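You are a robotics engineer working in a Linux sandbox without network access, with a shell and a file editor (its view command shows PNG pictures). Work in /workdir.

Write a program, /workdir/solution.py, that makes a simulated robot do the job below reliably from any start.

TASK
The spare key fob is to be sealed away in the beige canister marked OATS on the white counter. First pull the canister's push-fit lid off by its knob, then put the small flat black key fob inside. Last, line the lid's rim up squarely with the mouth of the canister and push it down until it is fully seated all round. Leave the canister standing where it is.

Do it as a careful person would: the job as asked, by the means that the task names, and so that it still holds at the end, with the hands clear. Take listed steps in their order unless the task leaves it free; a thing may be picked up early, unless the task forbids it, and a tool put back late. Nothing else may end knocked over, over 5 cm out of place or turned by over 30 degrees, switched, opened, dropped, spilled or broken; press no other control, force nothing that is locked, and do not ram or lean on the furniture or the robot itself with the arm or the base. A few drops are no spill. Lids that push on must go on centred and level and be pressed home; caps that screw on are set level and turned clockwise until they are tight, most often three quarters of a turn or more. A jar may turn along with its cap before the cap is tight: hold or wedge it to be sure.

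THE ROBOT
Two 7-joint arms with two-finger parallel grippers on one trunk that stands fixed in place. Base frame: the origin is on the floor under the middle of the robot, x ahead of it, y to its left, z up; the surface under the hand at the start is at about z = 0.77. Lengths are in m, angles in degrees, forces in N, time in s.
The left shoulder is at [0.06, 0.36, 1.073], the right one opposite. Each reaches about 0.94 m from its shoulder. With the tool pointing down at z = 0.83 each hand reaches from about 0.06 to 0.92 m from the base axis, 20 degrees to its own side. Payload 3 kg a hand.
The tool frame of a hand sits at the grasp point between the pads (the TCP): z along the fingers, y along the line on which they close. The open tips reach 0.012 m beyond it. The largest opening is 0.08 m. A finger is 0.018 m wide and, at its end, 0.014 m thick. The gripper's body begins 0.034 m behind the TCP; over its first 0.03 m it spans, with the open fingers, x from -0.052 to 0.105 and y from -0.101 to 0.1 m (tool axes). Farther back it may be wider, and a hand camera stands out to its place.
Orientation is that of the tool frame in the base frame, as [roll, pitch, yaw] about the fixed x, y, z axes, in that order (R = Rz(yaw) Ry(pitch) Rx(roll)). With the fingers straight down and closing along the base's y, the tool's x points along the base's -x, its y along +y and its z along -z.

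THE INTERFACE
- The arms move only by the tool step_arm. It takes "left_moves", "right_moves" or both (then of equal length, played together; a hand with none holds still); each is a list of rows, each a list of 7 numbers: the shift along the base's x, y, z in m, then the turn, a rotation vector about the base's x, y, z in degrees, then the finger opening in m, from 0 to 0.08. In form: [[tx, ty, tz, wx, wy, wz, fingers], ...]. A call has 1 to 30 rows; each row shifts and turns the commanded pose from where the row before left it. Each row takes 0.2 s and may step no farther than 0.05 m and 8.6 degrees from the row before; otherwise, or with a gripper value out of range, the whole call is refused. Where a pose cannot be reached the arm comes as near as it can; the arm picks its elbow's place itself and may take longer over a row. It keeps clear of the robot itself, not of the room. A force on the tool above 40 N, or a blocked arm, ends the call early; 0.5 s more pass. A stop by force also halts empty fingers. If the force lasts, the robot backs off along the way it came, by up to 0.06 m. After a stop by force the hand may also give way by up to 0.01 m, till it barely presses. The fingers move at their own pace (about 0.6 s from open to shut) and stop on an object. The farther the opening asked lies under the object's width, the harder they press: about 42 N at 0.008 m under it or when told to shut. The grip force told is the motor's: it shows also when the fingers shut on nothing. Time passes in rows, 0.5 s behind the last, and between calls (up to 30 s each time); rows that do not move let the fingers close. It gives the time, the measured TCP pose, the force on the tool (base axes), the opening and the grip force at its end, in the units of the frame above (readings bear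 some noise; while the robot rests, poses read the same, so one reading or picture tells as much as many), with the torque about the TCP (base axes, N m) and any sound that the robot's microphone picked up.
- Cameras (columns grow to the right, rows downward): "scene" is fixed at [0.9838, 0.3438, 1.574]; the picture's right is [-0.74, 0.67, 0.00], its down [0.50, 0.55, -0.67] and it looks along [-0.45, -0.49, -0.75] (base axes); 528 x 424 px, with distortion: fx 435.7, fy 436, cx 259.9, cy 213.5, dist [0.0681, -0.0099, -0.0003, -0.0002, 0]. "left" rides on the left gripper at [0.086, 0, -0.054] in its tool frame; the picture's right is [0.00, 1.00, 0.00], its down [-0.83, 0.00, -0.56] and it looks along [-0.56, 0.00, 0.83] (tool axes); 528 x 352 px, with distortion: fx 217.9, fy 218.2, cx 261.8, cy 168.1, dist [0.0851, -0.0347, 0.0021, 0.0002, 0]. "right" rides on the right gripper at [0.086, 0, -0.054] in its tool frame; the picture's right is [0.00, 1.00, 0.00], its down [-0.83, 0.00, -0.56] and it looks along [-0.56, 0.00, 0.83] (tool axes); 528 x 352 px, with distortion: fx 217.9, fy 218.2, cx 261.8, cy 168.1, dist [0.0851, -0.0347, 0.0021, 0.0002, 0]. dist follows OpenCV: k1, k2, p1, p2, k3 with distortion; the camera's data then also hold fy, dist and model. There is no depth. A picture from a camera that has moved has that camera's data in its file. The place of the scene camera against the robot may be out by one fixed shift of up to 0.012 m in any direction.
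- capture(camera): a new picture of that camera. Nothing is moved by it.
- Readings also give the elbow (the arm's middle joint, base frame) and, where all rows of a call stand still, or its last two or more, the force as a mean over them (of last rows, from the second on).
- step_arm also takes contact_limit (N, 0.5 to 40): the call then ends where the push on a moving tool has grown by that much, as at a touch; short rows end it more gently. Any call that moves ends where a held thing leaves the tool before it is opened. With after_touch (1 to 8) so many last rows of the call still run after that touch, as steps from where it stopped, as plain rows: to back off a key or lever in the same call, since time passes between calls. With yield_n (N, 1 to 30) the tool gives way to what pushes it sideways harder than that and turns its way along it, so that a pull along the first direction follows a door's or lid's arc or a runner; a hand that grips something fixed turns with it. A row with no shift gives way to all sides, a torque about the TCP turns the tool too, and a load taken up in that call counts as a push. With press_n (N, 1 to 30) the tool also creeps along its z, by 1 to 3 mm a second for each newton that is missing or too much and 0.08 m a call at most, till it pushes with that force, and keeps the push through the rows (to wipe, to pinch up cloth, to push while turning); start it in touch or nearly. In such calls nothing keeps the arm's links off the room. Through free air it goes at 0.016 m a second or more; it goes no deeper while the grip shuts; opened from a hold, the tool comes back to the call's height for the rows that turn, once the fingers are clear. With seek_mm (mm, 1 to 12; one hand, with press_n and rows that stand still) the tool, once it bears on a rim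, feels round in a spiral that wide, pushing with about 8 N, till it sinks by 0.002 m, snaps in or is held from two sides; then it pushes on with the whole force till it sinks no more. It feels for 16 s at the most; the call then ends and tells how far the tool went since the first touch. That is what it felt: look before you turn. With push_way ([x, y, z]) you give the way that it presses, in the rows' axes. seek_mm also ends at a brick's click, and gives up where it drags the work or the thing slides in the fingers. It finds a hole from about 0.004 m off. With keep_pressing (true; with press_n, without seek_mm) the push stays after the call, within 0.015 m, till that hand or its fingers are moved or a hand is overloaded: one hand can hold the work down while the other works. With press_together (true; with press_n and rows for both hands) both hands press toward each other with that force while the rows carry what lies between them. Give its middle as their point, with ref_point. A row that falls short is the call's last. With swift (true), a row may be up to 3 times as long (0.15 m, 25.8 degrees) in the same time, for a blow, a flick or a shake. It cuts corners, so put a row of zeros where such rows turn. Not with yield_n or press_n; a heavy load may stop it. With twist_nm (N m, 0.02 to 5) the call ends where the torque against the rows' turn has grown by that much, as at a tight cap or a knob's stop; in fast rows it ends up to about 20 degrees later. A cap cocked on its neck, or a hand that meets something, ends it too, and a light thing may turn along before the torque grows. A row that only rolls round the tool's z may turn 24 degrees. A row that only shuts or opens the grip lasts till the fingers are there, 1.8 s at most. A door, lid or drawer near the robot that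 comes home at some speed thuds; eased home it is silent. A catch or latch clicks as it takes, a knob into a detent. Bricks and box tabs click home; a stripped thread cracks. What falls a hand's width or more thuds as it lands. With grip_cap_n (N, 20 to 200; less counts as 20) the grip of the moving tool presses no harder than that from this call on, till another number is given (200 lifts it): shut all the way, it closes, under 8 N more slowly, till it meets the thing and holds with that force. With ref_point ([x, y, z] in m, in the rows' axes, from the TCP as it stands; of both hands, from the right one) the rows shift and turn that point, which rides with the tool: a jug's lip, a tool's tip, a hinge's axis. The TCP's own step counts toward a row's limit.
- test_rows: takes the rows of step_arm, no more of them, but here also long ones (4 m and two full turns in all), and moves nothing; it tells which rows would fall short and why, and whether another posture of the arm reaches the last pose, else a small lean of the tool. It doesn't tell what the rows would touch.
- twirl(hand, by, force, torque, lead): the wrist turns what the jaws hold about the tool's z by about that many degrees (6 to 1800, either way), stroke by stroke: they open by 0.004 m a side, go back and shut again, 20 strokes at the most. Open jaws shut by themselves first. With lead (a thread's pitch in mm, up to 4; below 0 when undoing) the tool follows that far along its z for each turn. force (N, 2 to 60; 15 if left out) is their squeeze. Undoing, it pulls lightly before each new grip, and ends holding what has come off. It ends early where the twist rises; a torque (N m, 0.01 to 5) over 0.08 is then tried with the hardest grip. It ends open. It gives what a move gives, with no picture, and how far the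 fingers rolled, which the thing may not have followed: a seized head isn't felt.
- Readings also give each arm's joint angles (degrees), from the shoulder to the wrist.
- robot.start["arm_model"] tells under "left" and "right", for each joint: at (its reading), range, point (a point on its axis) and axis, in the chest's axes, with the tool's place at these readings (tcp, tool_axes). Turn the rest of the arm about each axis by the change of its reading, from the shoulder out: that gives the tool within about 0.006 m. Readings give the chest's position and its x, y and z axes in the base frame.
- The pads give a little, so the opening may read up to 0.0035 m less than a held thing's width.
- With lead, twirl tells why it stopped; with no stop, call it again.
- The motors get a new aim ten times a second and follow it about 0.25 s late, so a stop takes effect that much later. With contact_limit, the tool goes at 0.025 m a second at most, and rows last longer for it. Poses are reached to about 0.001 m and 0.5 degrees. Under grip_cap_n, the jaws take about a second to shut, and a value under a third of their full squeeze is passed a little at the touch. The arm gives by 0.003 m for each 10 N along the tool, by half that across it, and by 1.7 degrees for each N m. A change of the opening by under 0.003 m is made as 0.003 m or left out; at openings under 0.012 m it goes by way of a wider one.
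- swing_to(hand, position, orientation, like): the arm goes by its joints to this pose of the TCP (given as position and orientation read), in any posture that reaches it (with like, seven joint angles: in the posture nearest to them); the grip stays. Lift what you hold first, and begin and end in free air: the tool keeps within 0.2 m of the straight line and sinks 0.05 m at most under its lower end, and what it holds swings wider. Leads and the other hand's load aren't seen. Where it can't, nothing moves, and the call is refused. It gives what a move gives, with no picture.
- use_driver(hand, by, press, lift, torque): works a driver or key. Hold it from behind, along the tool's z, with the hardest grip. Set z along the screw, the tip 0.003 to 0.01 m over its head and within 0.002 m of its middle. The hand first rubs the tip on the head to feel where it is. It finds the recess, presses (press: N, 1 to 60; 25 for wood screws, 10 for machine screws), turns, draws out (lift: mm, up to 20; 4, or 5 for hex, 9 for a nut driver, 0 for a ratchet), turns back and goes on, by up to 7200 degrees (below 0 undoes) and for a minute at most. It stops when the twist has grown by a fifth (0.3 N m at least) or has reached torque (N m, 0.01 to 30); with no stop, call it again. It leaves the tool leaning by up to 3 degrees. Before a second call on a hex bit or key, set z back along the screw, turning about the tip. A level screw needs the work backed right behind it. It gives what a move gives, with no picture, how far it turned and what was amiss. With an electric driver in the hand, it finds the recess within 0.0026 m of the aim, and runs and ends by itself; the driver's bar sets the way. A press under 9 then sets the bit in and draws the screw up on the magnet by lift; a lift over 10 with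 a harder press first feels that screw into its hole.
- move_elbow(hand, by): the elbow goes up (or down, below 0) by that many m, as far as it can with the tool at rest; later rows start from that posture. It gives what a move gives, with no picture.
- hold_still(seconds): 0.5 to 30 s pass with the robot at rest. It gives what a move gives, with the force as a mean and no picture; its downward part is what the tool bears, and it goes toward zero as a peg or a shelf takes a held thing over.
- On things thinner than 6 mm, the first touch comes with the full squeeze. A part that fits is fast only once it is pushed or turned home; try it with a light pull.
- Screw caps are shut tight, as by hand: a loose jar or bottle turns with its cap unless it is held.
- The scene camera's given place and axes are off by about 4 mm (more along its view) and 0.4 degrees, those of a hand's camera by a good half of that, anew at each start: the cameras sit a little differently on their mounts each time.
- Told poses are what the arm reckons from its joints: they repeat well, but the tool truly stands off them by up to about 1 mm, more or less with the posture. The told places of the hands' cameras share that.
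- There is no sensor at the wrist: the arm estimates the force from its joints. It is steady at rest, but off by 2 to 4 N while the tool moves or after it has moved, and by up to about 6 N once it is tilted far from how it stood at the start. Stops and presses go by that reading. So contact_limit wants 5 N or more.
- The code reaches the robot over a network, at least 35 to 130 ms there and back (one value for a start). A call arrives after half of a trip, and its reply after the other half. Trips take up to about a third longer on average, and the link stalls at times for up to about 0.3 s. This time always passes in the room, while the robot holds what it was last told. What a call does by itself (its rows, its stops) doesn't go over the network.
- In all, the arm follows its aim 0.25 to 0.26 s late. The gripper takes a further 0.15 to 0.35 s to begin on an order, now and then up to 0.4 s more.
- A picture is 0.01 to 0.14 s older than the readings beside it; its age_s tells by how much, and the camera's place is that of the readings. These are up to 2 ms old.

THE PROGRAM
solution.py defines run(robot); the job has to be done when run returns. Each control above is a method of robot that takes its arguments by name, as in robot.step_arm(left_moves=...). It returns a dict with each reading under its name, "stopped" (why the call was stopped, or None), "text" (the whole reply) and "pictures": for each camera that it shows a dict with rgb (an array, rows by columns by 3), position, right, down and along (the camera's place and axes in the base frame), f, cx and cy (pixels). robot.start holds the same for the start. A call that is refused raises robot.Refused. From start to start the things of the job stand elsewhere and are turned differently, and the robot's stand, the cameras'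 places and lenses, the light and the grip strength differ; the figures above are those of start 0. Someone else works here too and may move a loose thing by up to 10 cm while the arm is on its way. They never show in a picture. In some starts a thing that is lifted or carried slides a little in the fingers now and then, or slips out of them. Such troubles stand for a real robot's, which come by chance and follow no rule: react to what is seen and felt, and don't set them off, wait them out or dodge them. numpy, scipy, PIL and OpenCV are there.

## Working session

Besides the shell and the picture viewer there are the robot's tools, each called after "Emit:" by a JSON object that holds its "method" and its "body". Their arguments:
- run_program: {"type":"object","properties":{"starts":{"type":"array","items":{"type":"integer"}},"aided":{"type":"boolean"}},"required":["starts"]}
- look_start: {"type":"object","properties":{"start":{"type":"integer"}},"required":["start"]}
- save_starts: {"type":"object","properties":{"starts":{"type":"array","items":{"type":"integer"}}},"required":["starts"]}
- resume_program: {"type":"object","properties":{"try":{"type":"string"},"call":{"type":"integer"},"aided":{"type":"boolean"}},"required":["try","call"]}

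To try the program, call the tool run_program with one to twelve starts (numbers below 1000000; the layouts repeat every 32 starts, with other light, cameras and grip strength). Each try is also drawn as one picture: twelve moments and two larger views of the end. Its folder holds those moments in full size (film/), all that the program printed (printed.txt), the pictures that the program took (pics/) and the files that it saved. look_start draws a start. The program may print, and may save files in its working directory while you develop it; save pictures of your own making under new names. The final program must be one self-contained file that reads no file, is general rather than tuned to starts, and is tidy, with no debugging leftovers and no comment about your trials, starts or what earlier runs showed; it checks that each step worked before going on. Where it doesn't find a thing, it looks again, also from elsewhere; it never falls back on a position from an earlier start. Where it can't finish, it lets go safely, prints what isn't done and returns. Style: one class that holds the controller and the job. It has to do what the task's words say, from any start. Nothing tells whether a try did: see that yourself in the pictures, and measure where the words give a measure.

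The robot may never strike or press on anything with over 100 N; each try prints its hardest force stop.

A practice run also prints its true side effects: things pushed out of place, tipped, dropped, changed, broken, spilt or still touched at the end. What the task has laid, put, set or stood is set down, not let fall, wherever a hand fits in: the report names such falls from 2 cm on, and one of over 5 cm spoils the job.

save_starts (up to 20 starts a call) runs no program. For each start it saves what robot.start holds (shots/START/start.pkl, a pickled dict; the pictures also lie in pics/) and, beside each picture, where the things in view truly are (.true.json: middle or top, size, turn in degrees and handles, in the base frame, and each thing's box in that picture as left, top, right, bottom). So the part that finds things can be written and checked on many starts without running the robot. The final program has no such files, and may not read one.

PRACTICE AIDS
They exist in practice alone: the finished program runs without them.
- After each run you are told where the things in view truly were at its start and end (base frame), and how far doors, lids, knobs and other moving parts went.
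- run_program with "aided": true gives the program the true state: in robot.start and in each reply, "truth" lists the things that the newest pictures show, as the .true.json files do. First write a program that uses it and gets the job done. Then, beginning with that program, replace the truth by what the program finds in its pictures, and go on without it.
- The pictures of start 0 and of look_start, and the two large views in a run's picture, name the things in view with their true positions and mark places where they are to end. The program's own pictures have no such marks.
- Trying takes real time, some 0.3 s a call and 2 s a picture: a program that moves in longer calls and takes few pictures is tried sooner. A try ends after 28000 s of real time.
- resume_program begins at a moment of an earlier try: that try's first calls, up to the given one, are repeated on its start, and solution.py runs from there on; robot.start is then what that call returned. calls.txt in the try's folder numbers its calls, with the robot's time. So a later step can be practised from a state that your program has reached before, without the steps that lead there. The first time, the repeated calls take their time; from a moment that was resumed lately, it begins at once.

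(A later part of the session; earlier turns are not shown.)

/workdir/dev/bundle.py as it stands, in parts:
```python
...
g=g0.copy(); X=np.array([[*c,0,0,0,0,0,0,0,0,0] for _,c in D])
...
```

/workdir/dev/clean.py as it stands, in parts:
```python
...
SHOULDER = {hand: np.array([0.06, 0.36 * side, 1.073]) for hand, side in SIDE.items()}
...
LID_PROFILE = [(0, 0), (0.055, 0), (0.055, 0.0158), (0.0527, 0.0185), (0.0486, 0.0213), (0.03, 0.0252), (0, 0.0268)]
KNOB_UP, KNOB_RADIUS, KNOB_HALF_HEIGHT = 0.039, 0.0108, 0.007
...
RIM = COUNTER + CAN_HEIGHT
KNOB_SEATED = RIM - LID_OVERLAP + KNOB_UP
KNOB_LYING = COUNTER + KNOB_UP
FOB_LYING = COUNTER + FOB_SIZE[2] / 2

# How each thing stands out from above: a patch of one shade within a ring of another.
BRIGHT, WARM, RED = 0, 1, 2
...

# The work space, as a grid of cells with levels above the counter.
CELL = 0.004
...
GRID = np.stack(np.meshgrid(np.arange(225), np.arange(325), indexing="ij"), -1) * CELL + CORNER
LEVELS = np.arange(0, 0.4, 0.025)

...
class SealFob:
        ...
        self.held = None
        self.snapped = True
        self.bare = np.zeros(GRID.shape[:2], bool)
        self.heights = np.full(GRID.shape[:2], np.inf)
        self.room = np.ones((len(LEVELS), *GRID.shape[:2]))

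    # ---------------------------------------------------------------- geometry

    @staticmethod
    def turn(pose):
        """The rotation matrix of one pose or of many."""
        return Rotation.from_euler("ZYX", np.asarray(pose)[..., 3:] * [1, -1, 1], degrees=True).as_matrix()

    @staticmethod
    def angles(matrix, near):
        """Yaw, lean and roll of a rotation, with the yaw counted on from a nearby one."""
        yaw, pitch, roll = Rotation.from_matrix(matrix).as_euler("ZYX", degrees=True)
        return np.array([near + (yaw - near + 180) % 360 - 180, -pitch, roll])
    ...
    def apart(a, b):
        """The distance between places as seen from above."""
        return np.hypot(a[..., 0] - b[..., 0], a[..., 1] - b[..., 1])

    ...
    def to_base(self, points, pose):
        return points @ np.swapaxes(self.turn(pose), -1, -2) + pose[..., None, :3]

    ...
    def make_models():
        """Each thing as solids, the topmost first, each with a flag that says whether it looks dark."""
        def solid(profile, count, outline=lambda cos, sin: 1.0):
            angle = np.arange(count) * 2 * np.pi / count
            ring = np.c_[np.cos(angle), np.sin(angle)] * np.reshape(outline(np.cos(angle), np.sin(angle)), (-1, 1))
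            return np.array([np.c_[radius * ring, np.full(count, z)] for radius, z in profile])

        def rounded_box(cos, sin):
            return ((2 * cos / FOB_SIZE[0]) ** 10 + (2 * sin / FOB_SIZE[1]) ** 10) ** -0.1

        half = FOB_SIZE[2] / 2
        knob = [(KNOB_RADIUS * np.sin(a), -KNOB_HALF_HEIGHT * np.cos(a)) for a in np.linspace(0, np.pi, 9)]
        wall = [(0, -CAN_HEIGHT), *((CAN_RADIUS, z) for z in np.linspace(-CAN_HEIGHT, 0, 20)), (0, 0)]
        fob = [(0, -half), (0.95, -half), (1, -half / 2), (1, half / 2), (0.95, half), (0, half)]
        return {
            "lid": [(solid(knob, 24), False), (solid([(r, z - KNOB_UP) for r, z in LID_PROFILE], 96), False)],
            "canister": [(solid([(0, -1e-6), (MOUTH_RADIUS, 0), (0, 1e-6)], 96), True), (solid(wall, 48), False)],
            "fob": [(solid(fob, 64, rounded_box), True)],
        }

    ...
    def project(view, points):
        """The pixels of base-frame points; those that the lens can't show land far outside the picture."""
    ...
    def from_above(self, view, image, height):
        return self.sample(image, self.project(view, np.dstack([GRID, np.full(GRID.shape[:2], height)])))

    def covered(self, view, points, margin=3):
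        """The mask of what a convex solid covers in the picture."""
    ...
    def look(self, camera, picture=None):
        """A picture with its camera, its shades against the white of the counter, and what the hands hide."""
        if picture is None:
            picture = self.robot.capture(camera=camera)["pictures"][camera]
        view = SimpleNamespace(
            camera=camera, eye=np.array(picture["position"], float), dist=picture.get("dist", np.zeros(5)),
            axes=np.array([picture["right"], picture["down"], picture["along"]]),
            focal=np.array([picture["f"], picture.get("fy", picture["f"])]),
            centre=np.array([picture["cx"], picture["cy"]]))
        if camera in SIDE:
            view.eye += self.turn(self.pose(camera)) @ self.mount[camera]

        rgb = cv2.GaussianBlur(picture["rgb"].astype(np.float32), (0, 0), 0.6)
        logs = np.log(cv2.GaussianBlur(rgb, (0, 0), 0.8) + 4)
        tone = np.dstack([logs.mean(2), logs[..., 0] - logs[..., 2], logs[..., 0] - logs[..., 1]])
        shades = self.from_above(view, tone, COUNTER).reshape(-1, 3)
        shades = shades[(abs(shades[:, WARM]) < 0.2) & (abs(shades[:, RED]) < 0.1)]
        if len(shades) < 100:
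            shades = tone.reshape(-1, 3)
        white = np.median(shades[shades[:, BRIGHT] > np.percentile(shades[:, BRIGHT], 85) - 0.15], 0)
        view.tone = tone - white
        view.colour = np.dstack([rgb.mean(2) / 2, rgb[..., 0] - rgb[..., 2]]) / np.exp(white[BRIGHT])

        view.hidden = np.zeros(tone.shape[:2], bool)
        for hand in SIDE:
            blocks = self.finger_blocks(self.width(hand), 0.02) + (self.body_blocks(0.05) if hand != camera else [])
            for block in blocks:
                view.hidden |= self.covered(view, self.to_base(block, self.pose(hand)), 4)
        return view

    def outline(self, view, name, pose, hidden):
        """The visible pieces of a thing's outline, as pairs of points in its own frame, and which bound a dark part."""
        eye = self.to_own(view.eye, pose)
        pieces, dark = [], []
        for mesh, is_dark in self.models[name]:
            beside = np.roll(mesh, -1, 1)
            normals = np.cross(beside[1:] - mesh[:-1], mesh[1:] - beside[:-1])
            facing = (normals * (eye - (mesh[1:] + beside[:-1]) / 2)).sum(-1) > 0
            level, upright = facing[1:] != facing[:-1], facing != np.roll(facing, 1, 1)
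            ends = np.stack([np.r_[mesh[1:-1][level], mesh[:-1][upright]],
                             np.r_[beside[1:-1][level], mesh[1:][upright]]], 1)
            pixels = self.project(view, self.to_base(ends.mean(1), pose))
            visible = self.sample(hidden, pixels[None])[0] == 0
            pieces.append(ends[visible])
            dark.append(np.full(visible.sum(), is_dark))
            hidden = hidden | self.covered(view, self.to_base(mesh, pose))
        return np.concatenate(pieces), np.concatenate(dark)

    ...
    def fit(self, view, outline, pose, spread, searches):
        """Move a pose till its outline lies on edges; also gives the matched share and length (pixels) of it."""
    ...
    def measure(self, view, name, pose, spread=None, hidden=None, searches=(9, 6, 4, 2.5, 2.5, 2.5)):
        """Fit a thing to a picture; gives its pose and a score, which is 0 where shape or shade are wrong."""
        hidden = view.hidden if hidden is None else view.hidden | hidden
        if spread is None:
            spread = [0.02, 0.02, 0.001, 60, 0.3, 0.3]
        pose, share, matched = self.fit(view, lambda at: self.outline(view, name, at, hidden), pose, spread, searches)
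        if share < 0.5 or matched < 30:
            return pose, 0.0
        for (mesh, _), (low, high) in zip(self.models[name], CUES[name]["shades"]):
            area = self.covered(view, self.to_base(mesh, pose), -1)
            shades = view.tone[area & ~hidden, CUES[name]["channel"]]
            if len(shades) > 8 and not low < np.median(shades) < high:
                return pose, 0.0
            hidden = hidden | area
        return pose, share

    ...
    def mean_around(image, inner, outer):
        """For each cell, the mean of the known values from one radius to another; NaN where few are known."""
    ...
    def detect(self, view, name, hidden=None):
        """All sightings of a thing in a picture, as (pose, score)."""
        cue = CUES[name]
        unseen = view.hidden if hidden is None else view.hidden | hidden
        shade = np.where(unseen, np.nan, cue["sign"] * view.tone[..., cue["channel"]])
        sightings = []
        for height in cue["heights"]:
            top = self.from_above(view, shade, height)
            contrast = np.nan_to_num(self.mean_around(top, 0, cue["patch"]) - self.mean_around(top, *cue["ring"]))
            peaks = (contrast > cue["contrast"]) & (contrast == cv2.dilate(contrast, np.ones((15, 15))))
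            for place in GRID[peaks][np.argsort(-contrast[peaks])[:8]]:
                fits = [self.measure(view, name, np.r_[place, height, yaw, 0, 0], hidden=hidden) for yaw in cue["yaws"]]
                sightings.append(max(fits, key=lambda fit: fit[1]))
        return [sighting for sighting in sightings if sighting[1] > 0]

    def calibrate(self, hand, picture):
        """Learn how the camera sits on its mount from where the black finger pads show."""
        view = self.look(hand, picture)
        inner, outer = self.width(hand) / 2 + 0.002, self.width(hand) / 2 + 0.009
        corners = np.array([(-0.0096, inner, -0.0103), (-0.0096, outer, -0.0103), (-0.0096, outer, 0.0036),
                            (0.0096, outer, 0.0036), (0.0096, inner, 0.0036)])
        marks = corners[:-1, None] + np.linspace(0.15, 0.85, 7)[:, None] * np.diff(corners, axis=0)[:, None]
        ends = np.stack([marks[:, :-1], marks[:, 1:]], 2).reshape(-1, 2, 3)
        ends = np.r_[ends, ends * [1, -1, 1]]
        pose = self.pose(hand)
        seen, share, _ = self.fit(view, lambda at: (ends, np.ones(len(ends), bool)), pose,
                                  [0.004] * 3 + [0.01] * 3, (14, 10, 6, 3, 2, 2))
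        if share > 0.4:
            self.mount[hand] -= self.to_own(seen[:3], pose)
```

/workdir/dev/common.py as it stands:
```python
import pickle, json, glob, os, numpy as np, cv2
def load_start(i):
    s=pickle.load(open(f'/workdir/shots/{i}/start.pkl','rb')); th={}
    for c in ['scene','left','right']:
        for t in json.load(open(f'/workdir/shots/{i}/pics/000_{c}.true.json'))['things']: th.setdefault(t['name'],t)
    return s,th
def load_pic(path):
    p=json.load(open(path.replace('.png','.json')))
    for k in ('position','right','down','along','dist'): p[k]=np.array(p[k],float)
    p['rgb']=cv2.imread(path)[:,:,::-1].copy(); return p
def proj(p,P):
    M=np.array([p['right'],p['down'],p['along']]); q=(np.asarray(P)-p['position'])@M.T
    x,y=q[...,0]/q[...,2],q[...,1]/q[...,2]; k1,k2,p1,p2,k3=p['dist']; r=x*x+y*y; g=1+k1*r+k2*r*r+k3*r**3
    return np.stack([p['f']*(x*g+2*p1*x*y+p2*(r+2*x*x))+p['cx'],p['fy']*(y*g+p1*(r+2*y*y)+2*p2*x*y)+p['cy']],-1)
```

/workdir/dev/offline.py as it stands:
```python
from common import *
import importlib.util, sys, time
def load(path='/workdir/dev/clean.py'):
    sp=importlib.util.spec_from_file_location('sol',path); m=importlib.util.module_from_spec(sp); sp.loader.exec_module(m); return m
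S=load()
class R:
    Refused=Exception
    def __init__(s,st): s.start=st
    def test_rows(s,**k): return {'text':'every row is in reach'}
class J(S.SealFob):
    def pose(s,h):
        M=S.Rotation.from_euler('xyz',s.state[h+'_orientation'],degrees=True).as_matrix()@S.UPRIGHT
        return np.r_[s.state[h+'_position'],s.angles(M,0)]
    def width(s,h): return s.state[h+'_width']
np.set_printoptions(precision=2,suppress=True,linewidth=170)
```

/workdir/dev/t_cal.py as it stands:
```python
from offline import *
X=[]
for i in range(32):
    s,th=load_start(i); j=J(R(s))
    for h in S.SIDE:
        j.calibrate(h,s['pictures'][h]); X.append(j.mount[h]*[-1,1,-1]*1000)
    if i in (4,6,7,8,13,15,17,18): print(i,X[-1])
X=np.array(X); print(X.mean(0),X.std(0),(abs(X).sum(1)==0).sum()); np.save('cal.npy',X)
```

```bash
cd /workdir/dev; python bundle.py | tail -9; cat > t_det.py <<'E'
from offline import *
names={'lid':'lid','fob':'key fob'}
t0=time.time(); tally={}
for i in map(int,sys.argv[1:]) if len(sys.argv)>1 else range(32):
    s,th=load_start(i); j=J(R(s))
    for h in S.SIDE: j.calibrate(h,s['pictures'][h])
    line=f'{i:2d}'
    for n in ('lid','fob','canister'):
        line+=' |'+n[0]
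        for cam in ('scene','left','right'):
            v=j.look(cam,s['pictures'][cam]); d=j.detect(v,n)
            c=np.array(th[names.get(n,n)]['centre'])
            good=[(np.hypot(*(p[:2]-c[:2]))*1000,q) for p,q in d if np.hypot(*(p[:2]-c[:2]))<.03 and n!='canister']
            bad=[(np.round(p[:3],2),round(q,2)) for p,q in d if np.hypot(*(p[:2]-c[:2]))>=.03 or n=='canister']
            if n!='canister': line+=' '+('%4.1f/%.2f'%max(good,key=lambda g:g[1]) if good else '   --    ')
            if bad: line+=' BAD'+cam[0]+str(bad)
    print(line)
print(time.time()-t0)
E
python t_det.py
```

```text
{'R': np.float64(54.91), 'h1': np.float64(15.83), 'r2': np.float64(52.65), 'h2': np.float64(18.49), 'r3': np.float64(48.62), 'h3': np.float64(21.29), 'kr': np.float64(10.77), 'kz': np.float64(39.01), 'kh': np.float64(6.95), 'cR': np.float64(53.17), 'mR': np.float64(52.37)}
4 [-0.05  0.04] [-1.34 -0.98 -2.76] [ 0.05 -0.04 -0.05] [ 0.12 -0.11 -0.  ]
6 [-0.17  0.  ] [-4.16 -0.14  0.53] [ 0.01  0.   -0.  ] [ 0.04 -0.04 -0.03]
7 [-0.07  0.04] [-1.79 -1.15 -0.01] [-0.23  0.22  0.15] [ 0.27 -0.14 -0.08]
8 [-0.09 -0.01] [-2.26  0.14 -0.29] [-0.23  0.02  0.02] [ 0.05  0.08 -0.07]
13 [0.1  0.01] [ 2.63 -0.35 -1.03] [-0.12 -0.04 -0.04] [ 0.23  0.01 -0.07]
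15 [ 0.03 -0.06] [ 0.75  1.41 -0.61] [-0.09 -0.2  -0.1 ] [ 0.2  -0.05 -0.11]
17 [0.01 0.05] [ 0.17 -1.34  0.75] [-0.05  0.02 -0.01] [ 0.28 -0.06  0.14]
18 [0.08 0.02] [ 1.92 -0.5  -0.37] [ 0.11 -0.05 -0.05] [0.19 0.05 0.03]
 0 |l    --        --        --     |f  6.0/1.00 BADs[(array([ 0.76, -0.49,  0.78]), np.float64(0.6))]  2.9/0.96 BADl[(array([0.7 , 0.37, 0.78]), np.float64(0.72)), (array([0.96, 0.54, 0.78]), np.float64(0.56))]  4.1/0.58 BADr[(array([ 0.93, -0.67,  0.78]), np.float64(0.52)), (array([ 1.07, -0.49,  0.78]), np.float64(0.79)), (array([0.9 , 0.22, 0.78]), np.float64(0.52))] |c
 1 |l  9.6/0.72    --        --     |f 12.6/1.00  1.2/1.00 BADl[(array([ 0.93, -0.48,  0.78]), np.float64(0.53))]  5.3/0.70 BADr[(array([ 1.  , -0.42,  0.78]), np.float64(0.81))] |c
 2 |l    --        --        --     |f  9.0/1.00 BADs[(array([ 0.76, -0.43,  0.78]), np.float64(0.57))]  4.6/1.00 BADl[(array([0.69, 0.44, 0.78]), np.float64(0.6))]    --     BADr[(array([0.92, 0.31, 0.78]), np.float64(0.64)), (array([ 1.07, -0.43,  0.78]), np.float64(0.76)), (array([ 0.81, -0.69,  0.78]), np.float64(0.51)), (array([ 1.  , -0.52,  0.78]), np.float64(0.71))] |c
 3 |l  4.5/0.76    --        --     |f  6.8/1.00  2.7/1.00 BADl[(array([ 0.94, -0.46,  0.78]), np.float64(0.66)), (array([0.63, 0.38, 0.78]), np.float64(0.69)), (array([ 0.67, -0.41,  0.78]), np.float64(0.56))]  2.1/1.00 BADr[(array([ 1.  , -0.43,  0.78]), np.float64(0.8)), (array([0.93, 0.39, 0.78]), np.float64(0.5))] |c
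 4 |l    --        --        --     |f 13.4/1.00 BADs[(array([ 0.73, -0.44,  0.78]), np.float64(0.54)), (array([ 0.27, -0.44,  0.78]), np.float64(0.52))]  3.1/1.00 BADl[(array([ 1.  , -0.5 ,  0.78]), np.float64(0.66)), (array([ 0.71, -0.45,  0.78]), np.float64(0.9)), (array([0.64, 0.35, 0.78]), np.float64(0.76))]  5.6/0.69 BADr[(array([ 1.03, -0.46,  0.78]), np.float64(0.79)), (array([ 0.86, -0.61,  0.78]), np.float64(0.52))] |c
 5 |l 17.4/0.50    --        --     |f    --      0.7/1.00 BADl[(array([ 0.99, -0.5 ,  0.78]), np.float64(0.59)), (array([0.67, 0.35, 0.78]), np.float64(0.79)), (array([ 0.71, -0.45,  0.78]), np.float64(0.58))]  3.2/0.96 BADr[(array([0.87, 0.26, 0.78]), np.float64(0.56)), (array([ 1.04, -0.46,  0.78]), np.float64(0.74)), (array([1.1 , 0.5 , 0.78]), np.float64(0.53))] |c
 6 |l    --        --        --     |f  4.1/1.00 BADs[(array([ 0.48, -0.48,  0.78]), np.float64(0.6))]  2.5/0.96 BADl[(array([ 1.04, -0.46,  0.78]), np.float64(0.72)), (array([0.68, 0.39, 0.78]), np.float64(0.78)), (array([ 0.75, -0.42,  0.78]), np.float64(0.81))]  5.5/0.88 BADr[(array([ 0.91, -0.55,  0.78]), np.float64(0.53)), (array([ 1.07, -0.42,  0.78]), np.float64(0.8)), (array([0.96, 0.37, 0.78]), np.float64(0.53))] |c
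 7 |l    --        --        --     |f 19.9/1.00 BADs[(array([ 1.03, -0.43,  0.78]), np.float64(0.58)), (array([ 0.75, -0.4 ,  0.78]), np.float64(0.54)), (array([ 0.95, -0.69,  0.78]), np.float64(0.55))]  2.7/1.00 BADl[(array([ 0.71, -0.38,  0.78]), np.float64(0.65)), (array([0.64, 0.42, 0.78]), np.float64(0.76))]  1.5/0.75 BADr[(array([0.87, 0.33, 0.78]), np.float64(0.7)), (array([ 1.04, -0.39,  0.78]), np.float64(0.71)), (array([1.1 , 0.58, 0.78]), np.float64(0.52))] |c
 8 |l    --        --        --     |f  5.7/0.98 BADs[(array([ 0.77, -0.42,  0.78]), np.float64(0.74))]  1.8/0.98 BADl[(array([ 0.75, -0.41,  0.78]), np.float64(0.85)), (array([0.68, 0.42, 0.78]), np.float64(0.76)), (array([0.71, 0.54, 0.78]), np.float64(0.53))]  3.1/0.60 BADr[(array([ 1.07, -0.43,  0.78]), np.float64(0.67)), (array([0.9 , 0.3 , 0.78]), np.float64(0.51))] |c
 9 |l    --        --      2.1/0.67 |f 17.8/1.00  1.1/1.00 BADl[(array([ 1.04, -0.46,  0.78]), np.float64(0.72)), (array([ 0.75, -0.42,  0.78]), np.float64(0.93)), (array([0.68, 0.39, 0.78]), np.float64(0.73)), (array([0.72, 0.45, 0.78]), np.float64(0.56))]    --     BADr[(array([ 1.08, -0.43,  0.78]), np.float64(0.76)), (array([0.97, 0.36, 0.78]), np.float64(0.52)), (array([0.9 , 0.29, 0.78]), np.float64(0.58))] |c
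10 |l  2.5/0.77    --        --     BADr[(array([1.17, 0.2 , 0.93]), np.float64(0.81))] |f  3.0/1.00  3.4/0.92 BADl[(array([0.61, 0.4 , 0.78]), np.float64(0.75))]  3.8/1.00 |c
11 |l    --        --        --     |f  4.7/1.00 BADs[(array([ 0.77, -0.49,  0.78]), np.float64(0.68))]  1.2/0.96 BADl[(array([ 1.  , -0.55,  0.78]), np.float64(0.57)), (array([0.69, 0.34, 0.78]), np.float64(0.65)), (array([0.49, 0.58, 0.78]), np.float64(0.51))]  2.9/0.73 BADr[(array([ 0.84, -0.52,  0.78]), np.float64(0.5)), (array([ 1.07, -0.5 ,  0.78]), np.float64(0.74)), (array([0.89, 0.21, 0.78]), np.float64(0.53)), (array([1.11, 0.42, 0.78]), np.float64(0.61)), (array([ 0.63, -0.59,  0.78]), np.float64(0.53))] |c
12 |l  8.1/0.69    --        --     |f  6.7/1.00  5.1/0.52 BADl[(array([0.66, 0.38, 0.78]), np.float64(0.71))]  7.1/0.57 BADr[(array([ 1.04, -0.46,  0.78]), np.float64(0.67)), (array([ 0.88, -0.63,  0.78]), np.float64(0.52))] |c
13 |l  2.3/0.84    --        --     |f  1.0/1.00 BADs[(array([0.73, 0.31, 0.78]), np.float64(0.73))]  1.5/0.71 BADl[(array([ 0.72, -0.45,  0.78]), np.float64(0.87)), (array([ 1.  , -0.5 ,  0.78]), np.float64(0.54)), (array([0.64, 0.35, 0.78]), np.float64(0.72)), (array([0.66, 0.42, 0.78]), np.float64(0.55))]    --     BADr[(array([ 1.03, -0.46,  0.78]), np.float64(0.75))] |c
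14 |l  5.9/0.72    --        --     |f  8.3/1.00 BADs[(array([0.8 , 0.29, 0.78]), np.float64(0.76)), (array([1.06, 0.44, 0.78]), np.float64(0.63))]  1.5/1.00 BADl[(array([0.7 , 0.37, 0.78]), np.float64(0.76)), (array([0.9 , 0.59, 0.78]), np.float64(0.61)), (array([0.7 , 0.46, 0.78]), np.float64(0.54))]  4.7/0.87 BADr[(array([0.93, 0.26, 0.78]), np.float64(0.52)), (array([ 1.11, -0.46,  0.78]), np.float64(0.81)), (array([0.71, 0.27, 0.78]), np.float64(0.54))] |c
15 |l    --        --        --     |f  8.4/1.00  4.4/0.98 BADl[(array([ 0.98, -0.54,  0.78]), np.float64(0.69)), (array([0.69, 0.35, 0.78]), np.float64(0.71)), (array([0.95, 0.54, 0.78]), np.float64(0.62))]  4.8/1.00 BADr[(array([ 0.9 , -0.68,  0.78]), np.float64(0.53)), (array([ 1.07, -0.5 ,  0.78]), np.float64(0.82))] |c
16 |l    --        --        --     |f 13.0/1.00 BADs[(array([ 0.8 , -0.52,  0.78]), np.float64(0.52)), (array([ 0.28, -0.46,  0.78]), np.float64(0.52))]  4.2/0.98 BADl[(array([ 1.01, -0.54,  0.78]), np.float64(0.53)), (array([0.47, 0.55, 0.78]), np.float64(0.5)), (array([0.67, 0.33, 0.78]), np.float64(0.78))]    --     BADr[(array([ 0.92, -0.7 ,  0.78]), np.float64(0.52)), (array([ 1.08, -0.5 ,  0.78]), np.float64(0.8)), (array([ 0.98, -0.56,  0.78]), np.float64(0.54)), (array([0.91, 0.22, 0.78]), np.float64(0.61))] |c
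17 |l  6.2/0.66    --        --     |f  6.9/1.00 BADs[(array([0.63, 0.29, 0.78]), np.float64(0.75)), (array([0.95, 0.41, 0.78]), np.float64(0.58))]  2.9/1.00 BADl[(array([0.64, 0.4 , 0.78]), np.float64(0.68)), (array([ 1.15, -0.31,  0.78]), np.float64(0.8))]  4.0/0.77 BADr[(array([ 1.  , -0.42,  0.78]), np.float64(0.61)), (array([0.66, 0.32, 0.78]), np.float64(0.91))] |c
18 |l  0.9/0.76    --        --     |f  2.4/1.00  2.1/0.76 BADl[(array([0.7 , 0.42, 0.78]), np.float64(0.69)), (array([0.95, 0.39, 0.78]), np.float64(0.54))]  8.8/0.62 BADr[(array([ 1.06, -0.42,  0.78]), np.float64(0.7))] |c
19 |l 10.4/0.68    --        --     |f 12.1/0.96  4.1/1.00 BADl[(array([ 0.99, -0.55,  0.78]), np.float64(0.51)), (array([0.72, 0.06, 0.78]), np.float64(0.72)), (array([ 0.56, -0.1 ,  0.78]), np.float64(0.75)), (array([0.69, 0.35, 0.78]), np.float64(0.82)), (array([0.72, 0.45, 0.78]), np.float64(0.52))]    --     BADr[(array([0.9 , 0.23, 0.78]), np.float64(0.55)), (array([ 0.91, -0.68,  0.78]), np.float64(0.52)), (array([ 1.07, -0.5 ,  0.78]), np.float64(0.77))] |c
20 |l  4.5/0.75    --        --     |f  2.4/1.00 BADs[(array([0.77, 0.31, 0.78]), np.float64(0.68))]  4.9/0.63 BADl[(array([ 0.75, -0.41,  0.78]), np.float64(0.88)), (array([0.66, 0.4 , 0.78]), np.float64(0.78))]  3.9/0.64 BADr[(array([ 1.07, -0.42,  0.78]), np.float64(0.78)), (array([ 1.  , -0.51,  0.78]), np.float64(0.67))] |c
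21 |l    --        --        --     |f  4.8/1.00 BADs[(array([ 0.8 , -0.38,  0.78]), np.float64(0.65))]  3.5/1.00 BADl[(array([ 0.78, -0.38,  0.78]), np.float64(0.86)), (array([0.7 , 0.44, 0.78]), np.float64(0.75)), (array([0.95, 0.4 , 0.78]), np.float64(0.52))]  0.8/0.85 BADr[(array([ 1.04, -0.47,  0.78]), np.float64(0.64)), (array([ 1.1 , -0.39,  0.78]), np.float64(0.74))] |c
22 |l  2.6/0.70    --        --     |f  3.8/1.00 BADs[(array([ 0.87, -0.66,  0.78]), np.float64(0.6)), (array([ 0.72, -0.45,  0.78]), np.float64(0.55))]  4.5/0.54 BADl[(array([ 0.97, -0.5 ,  0.78]), np.float64(0.56)), (array([0.63, 0.36, 0.78]), np.float64(0.5))]    --     BADr[(array([0.87, 0.25, 0.78]), np.float64(0.5)), (array([ 1.04, -0.47,  0.78]), np.float64(0.75)), (array([ 0.9 , -0.66,  0.78]), np.float64(0.52)), (array([1.1 , 0.5 , 0.78]), np.float64(0.57))] |c
23 |l    --        --        --     |f  4.5/1.00 BADs[(array([ 0.98, -0.7 ,  0.78]), np.float64(0.61)), (array([ 0.79, -0.38,  0.78]), np.float64(0.56))]  3.5/1.00 BADl[(array([ 0.78, -0.38,  0.78]), np.float64(0.94)), (array([0.72, 0.14, 0.78]), np.float64(0.7)), (array([ 0.56, -0.01,  0.78]), np.float64(0.68)), (array([0.71, 0.43, 0.78]), np.float64(0.78)), (array([0.72, 0.51, 0.78]), np.float64(0.52))]  1.8/0.99 BADr[(array([0.93, 0.34, 0.78]), np.float64(0.58)), (array([ 1.1 , -0.39,  0.78]), np.float64(0.68))] |c
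24 |l 14.3/0.72    --        --     |f 12.6/1.00 BADs[(array([ 0.8 , -0.56,  0.78]), np.float64(0.68))]  1.5/1.00 BADl[(array([ 0.96, -0.53,  0.78]), np.float64(0.9)), (array([0.68, 0.37, 0.78]), np.float64(0.74)), (array([ 0.54, -0.05,  0.78]), np.float64(0.52))]  4.7/0.99 BADr[(array([ 1.03, -0.46,  0.78]), np.float64(0.75)), (array([0.94, 0.33, 0.78]), np.float64(0.54))] |c
25 |l    --        --        --     |f 11.0/1.00 BADs[(array([ 0.74, -0.39,  0.78]), np.float64(0.65))]  3.0/1.00 BADl[(array([ 0.94, -0.45,  0.78]), np.float64(0.68)), (array([0.67, 0.46, 0.78]), np.float64(0.73)), (array([ 1.17, -0.27,  0.78]), np.float64(0.74))]  0.5/0.70 BADr[(array([0.87, 0.33, 0.78]), np.float64(0.62)), (array([ 1.04, -0.39,  0.78]), np.float64(0.7))] |c
26 |l    --        --        --     |f 12.2/1.00 BADs[(array([ 0.78, -0.34,  0.78]), np.float64(0.63))]  3.9/0.99 BADl[(array([0.66, 0.48, 0.78]), np.float64(0.71)), (array([ 0.75, -0.34,  0.78]), np.float64(0.92))]  4.6/1.00 BADr[(array([0.9 , 0.38, 0.78]), np.float64(0.57)), (array([ 1.06, -0.35,  0.78]), np.float64(0.8))] |c
27 |l    --        --        --     |f 13.0/1.00 BADs[(array([ 0.76, -0.42,  0.78]), np.float64(0.57))] 12.1/0.92 BADl[(array([0.67, 0.41, 0.78]), np.float64(0.8)), (array([0.94, 0.58, 0.78]), np.float64(0.54))]    --     BADr[(array([0.89, 0.3 , 0.78]), np.float64(0.53)), (array([ 1.07, -0.43,  0.78]), np.float64(0.76)), (array([0.67, 0.3 , 0.78]), np.float64(0.51)), (array([ 0.63, -0.52,  0.78]), np.float64(0.53))] |c
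28 |l    --        --        --     |f  8.4/1.00 BADs[(array([ 0.88, -0.66,  0.78]), np.float64(0.53)), (array([ 1.03, -0.38,  0.78]), np.float64(0.51))]  2.5/0.95 BADl[(array([ 1.01, -0.43,  0.78]), np.float64(0.6)), (array([ 0.71, -0.38,  0.78]), np.float64(0.91)), (array([0.64, 0.41, 0.78]), np.float64(0.72))]  2.4/0.92 BADr[(array([ 0.88, -0.54,  0.78]), np.float64(0.52)), (array([ 1.04, -0.39,  0.78]), np.float64(0.79)), (array([ 0.96, -0.47,  0.78]), np.float64(0.54))] |c
29 |l    --        --        --     |f  4.8/0.79  4.0/1.00 BADl[(array([0.65, 0.43, 0.78]), np.float64(0.78)), (array([0.7 , 0.51, 0.78]), np.float64(0.58))]  4.0/0.96 BADr[(array([0.9 , 0.35, 0.78]), np.float64(0.57)), (array([ 0.76, -0.68,  0.78]), np.float64(0.51)), (array([ 1.04, -0.39,  0.78]), np.float64(0.72))] |c BADl[(array([ 1.02, -0.17,  0.9 ]), np.float64(0.61))]
30 |l 15.8/0.59    --        --     |f 13.2/1.00 BADs[(array([ 0.51, -0.56,  0.78]), np.float64(0.55))]  4.1/1.00 BADl[(array([ 1.03, -0.47,  0.78]), np.float64(0.59)), (array([ 0.75, -0.41,  0.78]), np.float64(0.76)), (array([0.67, 0.4 , 0.78]), np.float64(0.78))]  6.4/0.64 BADr[(array([ 1.07, -0.42,  0.78]), np.float64(0.63)), (array([ 0.87, -0.67,  0.78]), np.float64(0.51))] |c
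31 |l 11.1/0.67    --        --     |f 12.1/1.00  0.9/1.00 BADl[(array([ 0.97, -0.53,  0.78]), np.float64(0.6)), (array([0.68, 0.37, 0.78]), np.float64(0.66))]  3.0/1.00 BADr[(array([ 0.9 , -0.61,  0.78]), np.float64(0.57)), (array([0.86, 0.25, 0.78]), np.float64(0.52)), (array([ 1.04, -0.46,  0.78]), np.float64(0.8))] |c
55.39881134033203
```

```bash
cd /workdir/dev; cat > vis.py <<'E'
from offline import *
def overlay(j,v,rgb,name,pose,hidden=None,sc=3,size=300):
    im=cv2.resize(rgb[:,:,::-1],None,fx=sc,fy=sc,interpolation=cv2.INTER_CUBIC)
    h=v.hidden if hidden is None else v.hidden|hidden
    ends,dark=j.outline(v,name,np.array(pose,float),h)
    if len(ends):
        for u in j.project(v,j.to_base(ends.mean(1),pose)): cv2.circle(im,tuple(np.rint((u+.5)*sc-.5).astype(int)),1,(255,0,0),-1)
    c=(j.project(v,pose[:3]-[0,0,.02*(name!='fob')])+.5)*sc
    return cv2.getRectSubPix(im,(size,size),(float(np.clip(c[0],0,im.shape[1])),float(np.clip(c[1],0,im.shape[0]))))
def grid(ims,cols):
    while len(ims)%cols: ims.append(ims[0]*0)
    cv2.imwrite('/workdir/dev/t.png',np.vstack([np.hstack(ims[i:i+cols]) for i in range(0,len(ims),cols)]))
if __name__=='__main__':
  ims=[]
  for i in (0,2,6,15):
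    s,th=load_start(i); j=J(R(s))
    for h in S.SIDE: j.calibrate(h,s['pictures'][h])
    for cam in ('scene','left','right'):
        v=j.look(cam,s['pictures'][cam]); c=np.r_[th['lid']['centre'][:2],.93,0,0,0]
        top=j.from_above(v,np.where(v.hidden,np.nan,v.tone[...,1]),.93); con=np.nan_to_num(j.mean_around(top,0,.008)-j.mean_around(top,.018,.035))
        near=j.apart(S.GRID,c)<.025; k=np.argmax(con*near); c2=np.r_[S.GRID.reshape(-1,2)[k],c[2:]]
        p,sh,m=j.fit(v,lambda at:j.outline(v,'lid',at,v.hidden),c2,[.02,.02,.001,60,.3,.3],(9,6,4,2.5,2.5,2.5))
        print(i,cam,'con %.2f rank %d'%(con.ravel()[k],((con>con.ravel()[k])&(con==cv2.dilate(con,np.ones((15,15))))).sum()),(c2-c)[:2]*1000,(p-c)[:3]*1000,round(sh,2),round(m),j.measure(v,'lid',c2)[1])
        ims.append(overlay(j,v,s['pictures'][cam]['rgb'],'lid',p,size=260))
  grid(ims,6)
E
python vis.py
```

```text
0 scene con 0.33 rank 11 [-2.  1.] [-5.79 -2.44  0.01] 0.69 136 0.6889485249025586
0 left con 0.00 rank 64 [-434. -583.] [-434. -583.    0.] 0.0 0 0.0
0 right con 0.37 rank 12 [-6. -7.] [-1.32 -1.5  -0.07] 0.66 171 0.6614615386210144
2 scene con 0.34 rank 15 [ 0. -6.] [-3.77 -8.91  0.07] 0.73 166 0.7265070459203734
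2 left con 0.37 rank 23 [-4. -2.] [-0.96 -3.81 -0.07] 0.7 154 0.697242088827126
2 right con 0.33 rank 17 [ 0. -2.] [-0.72 -2.06 -0.09] 0.66 138 0.6614109778220516
6 scene con 0.34 rank 14 [ 4. -1.] [ 3.74 -0.58 -0.01] 0.61 100 0.6096377451722201
6 left con 0.36 rank 14 [ 0. -1.] [-0.83 -0.4  -0.12] 0.72 179 0.720169930298422
6 right con 0.34 rank 9 [-4. -1.] [-3.38 -1.07 -0.22] 0.75 171 0.7511961537704084
15 scene con 0.33 rank 9 [ 5. 10.] [ 2.67  7.85 -0.01] 0.73 157 0.731222658971514
15 left con 0.39 rank 16 [-3.  6.] [-3.57  3.9  -0.26] 0.6 161 0.598513749705818
15 right con 0.33 rank 15 [-3. -2.] [-1.76 -2.09 -0.31] 0.83 210 0.8349913111184118
```

View /workdir/dev/t.png

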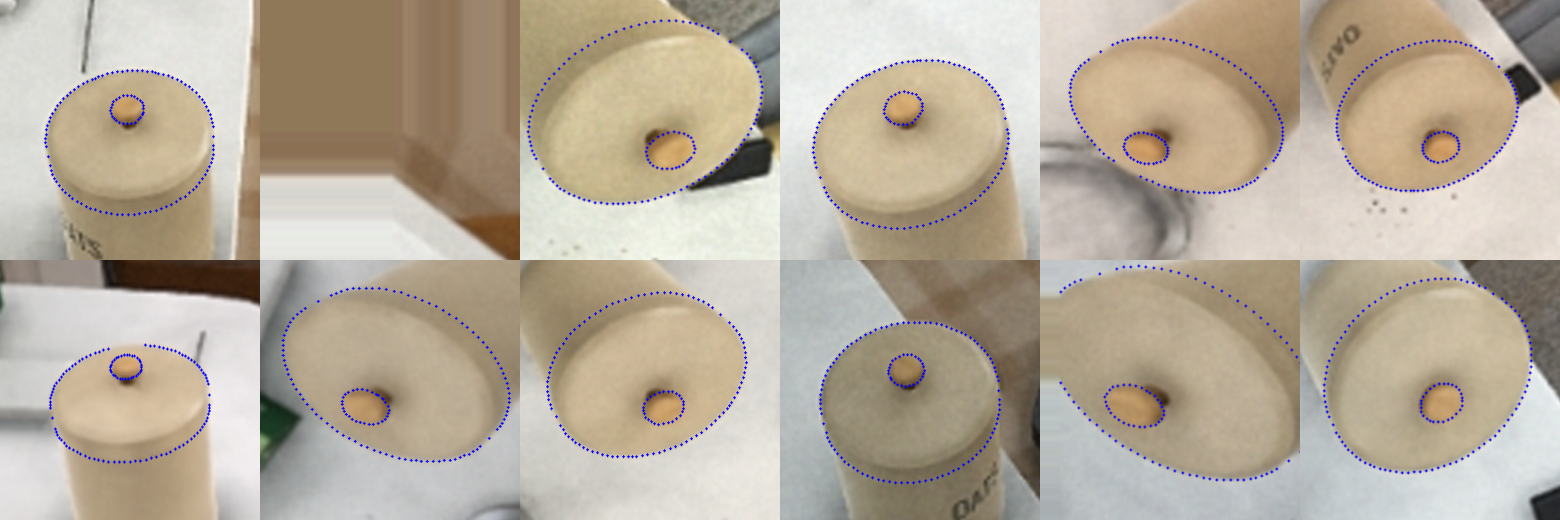

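```bash
cd /workdir/dev; python - <<'E'
import re
s=open('clean.py').read()
s=s.replace("""(-0.0096, inner, -0.0103), (-0.0096, outer, -0.0103), (-0.0096, outer, 0.0036),
                            (0.0096, outer, 0.0036), (0.0096, inner, 0.0036)""","""(-0.0091, inner, -0.0093), (-0.0091, outer, -0.0093), (-0.0091, outer, 0.0046),
                            (0.0101, outer, 0.0046), (0.0101, inner, 0.0046)""")
open('clean.py','w').write(s)
E
python t_cal.py; cat > t_sh.py <<'E'
from offline import *
from collections import defaultdict
D=defaultdict(list)
def stat(j,v,key,c,z,r0,r1):
    top=j.from_above(v,np.where(v.hidden[...,None],np.nan,v.tone),z); d=j.apart(S.GRID,c); t=top[(d>=r0)&(d<=r1)]; n=len(t); t=t[np.isfinite(t).all(1)]
    if len(t)>.8*n: D[key].append(np.percentile(t,[25,50,75],axis=0))
for i in range(32):
    s,th=load_start(i); j=J(R(s))
    for h in S.SIDE: j.calibrate(h,s['pictures'][h])
    for cam in ('scene','left','right'):
        v=j.look(cam,s['pictures'][cam]); c=np.r_[th['lid']['centre'][:2],.93,0,0,0]
        p,q=j.measure(v,'lid',c,searches=(14,9,6,4,2.5,2.5))
        if q: stat(j,v,'knob',p,.93,0,.008); stat(j,v,'lid',p,.93,.018,.035)
        c=np.r_[th['key fob']['centre'],th['key fob']['yaw'],0,0]; p,q=j.measure(v,'fob',c,searches=(14,9,6,4,2.5,2.5))
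        if q>.8: stat(j,v,'fob',p,.776,0,.016); stat(j,v,'fobring',p,.776,.042,.055)
for k,v in D.items():
    v=np.array(v); print(k,len(v)); print('  q25 min',v[:,0].min(0),' med min',v[:,1].min(0),'med',np.median(v[:,1],0),'med max',v[:,1].max(0),'q75 max',v[:,2].max(0))
E
python t_sh.py; head -c 600 ../runs/005_start3/pics/018_left.json; ls ../runs/005_start3/pics | head -20
```

```text
4 [-1.17 -1.07 -2.56]
6 [-4.34 -0.05  1.03]
7 [-1.43 -1.41  0.46]
8 [-2.46 -0.1  -0.14]
13 [ 3.05 -0.24 -0.9 ]
15 [ 0.72  1.34 -0.11]
17 [-0.09 -1.74  1.1 ]
18 [ 2.76 -0.36  0.57]
[-0.08  0.15 -0.53] [2.16 1.69 2.65] 0
knob 88
  q25 min [-0.58  0.48  0.17]  med min [-0.48  0.51  0.19] med [-0.37  0.59  0.23] med max [-0.28  0.64  0.25] q75 max [-0.24  0.65  0.26]
lid 86
  q25 min [-0.34  0.03  0.01]  med min [-0.29  0.2   0.06] med [-0.23  0.26  0.09] med max [-0.15  0.31  0.1 ] q75 max [-0.12  0.32  0.11]
fob 71
  q25 min [-1.65 -0.14 -0.06]  med min [-1.62 -0.13 -0.05] med [-1.41 -0.05 -0.02] med max [-1.27  0.03  0.01] q75 max [-1.26  0.03  0.02]
fobring 71
  q25 min [-0.75 -0.02 -0.02]  med min [-0.13 -0.01 -0.01] med [ 0. -0. -0.] med max [0.05 0.01 0.01] q75 max [0.09 0.37 0.15]
{"position": [0.5082, -0.1248, 1.014], "right": [-0.0014, 1.0, 0.0019], "down": [0.8258, 0.0, 0.5639], "along": [0.5639, 0.0024, -0.8258], "f": 217.9, "cx": 261.8, "cy": 168.1, "fy": 218.2, "dist": [0.0851, -0.0347, 0.0021, 0.0002, 0], "model": "radial", "age_s": 0.035}000_left.json
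000_left.png
000_right.json
000_right.png
000_scene.json
000_scene.png
014_left.json
014_left.png
016_left.json
016_left.png
018_left.json
018_left.png
021_left.json
021_left.png
024_left.json
024_left.png
026_left.json
026_left.png
031_right.json
031_right.png
```

```bash
cd /workdir/dev; python - <<'E'
s=open('clean.py').read()
a=s.index("# How each thing stands out"); b=s.index("# The work space")
s=s[:a]+'''# Shades as ranges of log brightness, log red/blue and log red/green, all against the counter's white.
SHADES = {
    "white": ((-0.5, 0.4), (-0.1, 0.1), (-0.06, 0.06)),
    "beige": ((-0.9, 0.2), (0.12, 0.47), (0.02, 0.2)),
    "wood": ((-1.3, 0.1), (0.42, 0.95), (0.13, 0.4)),
    "black": ((-9, -0.8), (-0.4, 0.4), (-0.3, 0.3)),
    "dim": ((-9, -0.5), (-0.4, 0.8), (-0.3, 0.4)),
    "light": ((-0.5, 9), (-9, 9), (-9, 9)),
}

# Seen from above, each thing is a patch of one shade within a ring of another: (shade, radius from, radius to).
CUES = {
    "lid": dict(patch=("wood", 0, 0.008), ring=("beige", 0.018, 0.035), heights=(KNOB_SEATED, KNOB_LYING),
                yaws=(0,), least_match=0.4),
    "canister": dict(patch=("dim", 0.02, 0.048), ring=("light", 0.058, 0.07), heights=(RIM,),
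                     yaws=(0,), least_match=0.6),
    "fob": dict(patch=("black", 0, 0.016), ring=("white", 0.042, 0.055), heights=(FOB_LYING,),
                yaws=(0, 45, 90, 135), least_match=0.7),
}

'''+s[b:]
s=s.replace('''each with a flag that says whether it looks dark."""''','''each with its shade."""''')
s=s.replace('''[(solid(knob, 24), False), (solid([(r, z - KNOB_UP) for r, z in LID_PROFILE], 96), False)]''','''[(solid(knob, 24), "wood"), (solid([(r, z - KNOB_UP) for r, z in LID_PROFILE], 96), "beige")]''')
s=s.replace('''96), True), (solid(wall, 48), False)]''','''96), "dim"), (solid(wall, 48), "beige")]''').replace('rounded_box), True)]','rounded_box), "black")]')
s=s.replace("for mesh, is_dark in self.models","for mesh, shade in self.models").replace("np.full(visible.sum(), is_dark)",'np.full(visible.sum(), shade in ("black", "dim"))')
s=s.replace('''shades = shades[(abs(shades[:, WARM]) < 0.2) & (abs(shades[:, RED]) < 0.1)]''','''shades = shades[(abs(shades[:, 1:]) < [0.2, 0.1]).all(1)]''').replace("BRIGHT","0")
a=s.index("        if share < 0.5 or matched"); b=s.index("    @staticmethod\n    def mean_around")
s=s[:a]+'''        if share < CUES[name]["least_match"] or matched < 30:
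            return pose, 0.0
        for mesh, shade in self.models[name]:
            area = self.covered(view, self.to_base(mesh, pose), -1)
            shown = self.of_shade(view, shade)[area & ~hidden]
            if len(shown) > 8 and shown.mean() < 0.45:
                return pose, 0.0
            hidden = hidden | area
        return pose, share

    @staticmethod
    def of_shade(view, shade):
        low, high = np.transpose(SHADES[shade])
        return ((view.tone > low) & (view.tone < high)).all(2)

'''+s[b:]
a=s.index("        shade = np.where(unseen"); b=s.index("                fits = [self.measure")
s=s[:a]+'''        sightings = []
        for height in cue["heights"]:
            likeness = IN_REACH.astype(np.float32)
            for shade, inner, outer in (cue["patch"], cue["ring"]):
                top = self.from_above(view, np.where(unseen, np.nan, self.of_shade(view, shade)), height)
                likeness *= np.nan_to_num(self.mean_around(top, inner, outer))
            likeness = cv2.GaussianBlur(likeness, (0, 0), 0.7)
            peaks = (likeness > 0.3) & (likeness == cv2.dilate(likeness, np.ones((15, 15))))
            for place in GRID[peaks][np.argsort(-likeness[peaks])[:6]]:
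'''+s[b:]
s=s.replace("LEVELS = np","IN_REACH = np.min([np.linalg.norm(GRID - shoulder[:2], axis=2) for shoulder in SHOULDER.values()], 0) < 0.95\nLEVELS = np")
open('clean.py','w').write(s)
E
cat > t_det.py <<'E'
from offline import *
names={'lid':'lid','fob':'key fob'}
t0=time.time()
for i in map(int,sys.argv[1:]) if len(sys.argv)>1 else range(32):
    s,th=load_start(i); j=J(R(s))
    for h in S.SIDE: j.calibrate(h,s['pictures'][h])
    line=f'{i:2d}'; V={cam:j.look(cam,s['pictures'][cam]) for cam in ('scene','left','right')}; B=''
    for n in ('lid','fob','canister'):
        if n!='canister': line+=' |'
        for cam,v in V.items():
            d=j.detect(v,n)
            c=np.array(th[names.get(n,n)]['centre']); ok=lambda p:np.hypot(*(p[:2]-c[:2]))<.03 and n!='canister' and (n!='lid' or p[2]>.9)
            good=[(np.hypot(*(p[:2]-c[:2]))*1000,q) for p,q in d if ok(p)]
            if n!='canister': line+=' '+('%2.0f/%.1f'%max(good,key=lambda g:g[1]) if good else '  --  ')
            for p,q in d:
                if not ok(p): B+=' %s%s(%.2f %.2f %.2f)%.2f'%(n[0],cam[0].upper(),*p[:3],q)
    print(line,B)
print(time.time()-t0)
E
python t_det.py
```

```text
 0 |   --     --    1/0.7 |  6/1.0  2/1.0   --    fL(0.70 0.37 0.78)0.72
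 1 | 10/0.7  2/0.7  2/0.8 | 13/1.0  2/1.0  4/0.7  fR(1.00 -0.42 0.78)0.81
 2 | 10/0.7  5/0.7  2/0.7 |  9/1.0  5/1.0   --    fR(1.00 -0.52 0.78)0.71
 3 |  4/0.8  3/0.8  1/0.8 |  7/1.0  2/1.0  2/1.0  fR(1.00 -0.43 0.78)0.80
 4 | 12/0.7  1/0.7  3/0.8 | 13/1.0  2/1.0  4/0.7  fL(0.64 0.36 0.78)0.72
 5 | 17/0.5  2/0.7  1/0.8 | 11/1.0  1/1.0  4/1.0  fR(0.75 0.37 0.78)0.73
 6 |   --    1/0.7  2/0.7 |  4/1.0  1/1.0  4/0.9 
 7 |   --    1/0.7  1/0.8 | 20/1.0  1/0.9  3/0.7 
 8 |  7/0.6  1/0.7  1/0.8 |  6/1.0  0/1.0   --    lS(0.57 0.13 0.93)0.40 lS(0.60 -0.27 0.81)0.44
 9 | 16/0.7  2/0.7  1/0.7 | 18/1.0  2/1.0   --   
10 |  3/0.7  4/0.6  1/0.7 |  3/1.0  2/0.9  3/1.0 
11 |  2/0.7  2/0.7   --   |  5/1.0  2/1.0  2/0.8 
12 |  8/0.7  4/0.6  2/0.7 |  7/1.0   --     --    lS(0.67 -0.22 0.81)0.41
13 |   --     --    1/0.7 |  1/1.0   --     --    fS(0.73 0.31 0.78)0.73
14 |  6/0.7  4/0.7  3/0.7 |  8/1.0  1/1.0  4/0.9 
15 |  8/0.7  4/0.7  2/0.9 |  8/1.0  3/1.0  4/1.0 
16 | 12/0.7  2/0.7  2/0.7 | 13/1.0  3/1.0   --   
17 |  6/0.7  3/0.7  1/0.8 |  7/1.0  3/1.0  3/0.8 
18 |  1/0.8  0/0.7  5/0.7 |  2/1.0  1/0.8   --    fS(0.83 0.40 0.78)0.89
19 | 10/0.7  3/0.7  0/0.7 | 12/1.0  4/1.0   --    lS(0.26 0.35 0.93)0.47 lS(0.42 0.28 0.93)0.42 lS(0.27 0.48 0.81)0.47 lS(0.31 0.42 0.81)0.40 lS(0.35 0.36 0.81)0.42
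20 |  5/0.8  5/0.6  2/0.6 |  2/1.0   --     --   
21 |  5/0.6  4/0.7  1/0.7 |  5/1.0  1/1.0  2/0.8  fL(0.70 0.44 0.78)0.75
22 |  3/0.7  2/0.6  3/0.7 |  4/1.0   --     --    lS(0.65 -0.20 0.81)0.47 fR(1.01 -0.49 0.78)0.70
23 |   --    3/0.6  1/0.7 |  4/1.0  2/1.0  2/1.0  fL(0.71 0.44 0.78)0.78
24 | 14/0.7  0/0.7  3/0.6 | 13/1.0  1/1.0  3/1.0  fS(0.80 -0.56 0.78)0.71 fS(0.79 -0.56 0.78)0.70 fL(0.96 -0.53 0.78)0.90 fR(1.01 -0.49 0.78)0.70
25 |   --    2/0.7  0/0.6 | 11/1.0  2/1.0  1/0.7  fL(0.67 0.46 0.78)0.75
26 |   --     --    5/0.7 | 12/1.0  3/1.0  4/1.0  fL(0.66 0.48 0.78)0.71
27 |   --    9/0.6  2/0.7 | 13/1.0 11/0.9   --   
28 |  8/0.7  0/0.7  1/0.8 |  8/1.0  4/1.0  2/1.0  fR(1.02 -0.42 0.78)0.73
29 |  8/0.5  2/0.7  2/0.8 |  5/0.8  3/1.0  3/1.0 
30 |   --    4/0.7  4/0.7 | 13/1.0  3/1.0   --    fR(0.77 0.40 0.78)0.71
31 | 11/0.7  0/0.6  2/0.8 | 12/1.0  2/1.0  3/1.0  lS(0.25 0.31 0.93)0.41
47.66168212890625
```

```bash
cd /workdir/dev; cat > t_f.py <<'E'
from vis import *
ims=[]
for i,cam in ((12,'left'),(13,'left'),(20,'left'),(22,'left'),(27,'left'),(18,'left'),(0,'right'),(8,'right'),(12,'right'),(20,'right'),(1,'right'),(25,'right')):
    s,th=load_start(i); j=J(R(s))
    for h in S.SIDE: j.calibrate(h,s['pictures'][h])
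    v=j.look(cam,s['pictures'][cam]); c=np.r_[th['key fob']['centre'],th['key fob']['yaw'],0,0]
    p,sh,m=j.fit(v,lambda at:j.outline(v,'fob',at,v.hidden),c,[.02,.02,.001,60,.3,.3],(9,6,4,2.5,2.5,2.5))
    print(i,cam,(p-c)[:3]*1000,round(p[3]-c[3]),round(sh,2),round(m))
    ims.append(overlay(j,v,s['pictures'][cam]['rgb'],'fob',p,sc=4,size=200))
grid(ims,6)
E
python t_f.py
```

```text
12 left [-3.24 -0.55 -0.04] 0 0.54 38
13 left [ 2.53 -0.16 -0.03] 0 0.73 48
20 left [-1.99  1.82 -0.04] 1 0.62 38
22 left [-2.89  0.98 -0.06] -3 0.56 44
27 left [-9.74 -1.49 -0.05] -3 0.75 43
18 left [-0.59  0.01 -0.04] -2 0.78 51
0 right [-1.98 -1.83 -0.02] -2 0.57 46
8 right [ 1.6  -2.08 -0.05] -2 0.65 49
12 right [-0.72 -6.25 -0.04] 1 0.57 44
20 right [ 0.44 -2.94 -0.02] 2 0.64 47
1 right [-3.08 -2.64 -0.03] -2 0.7 62
25 right [ 1.18  0.67 -0.05] -2 0.78 60
```

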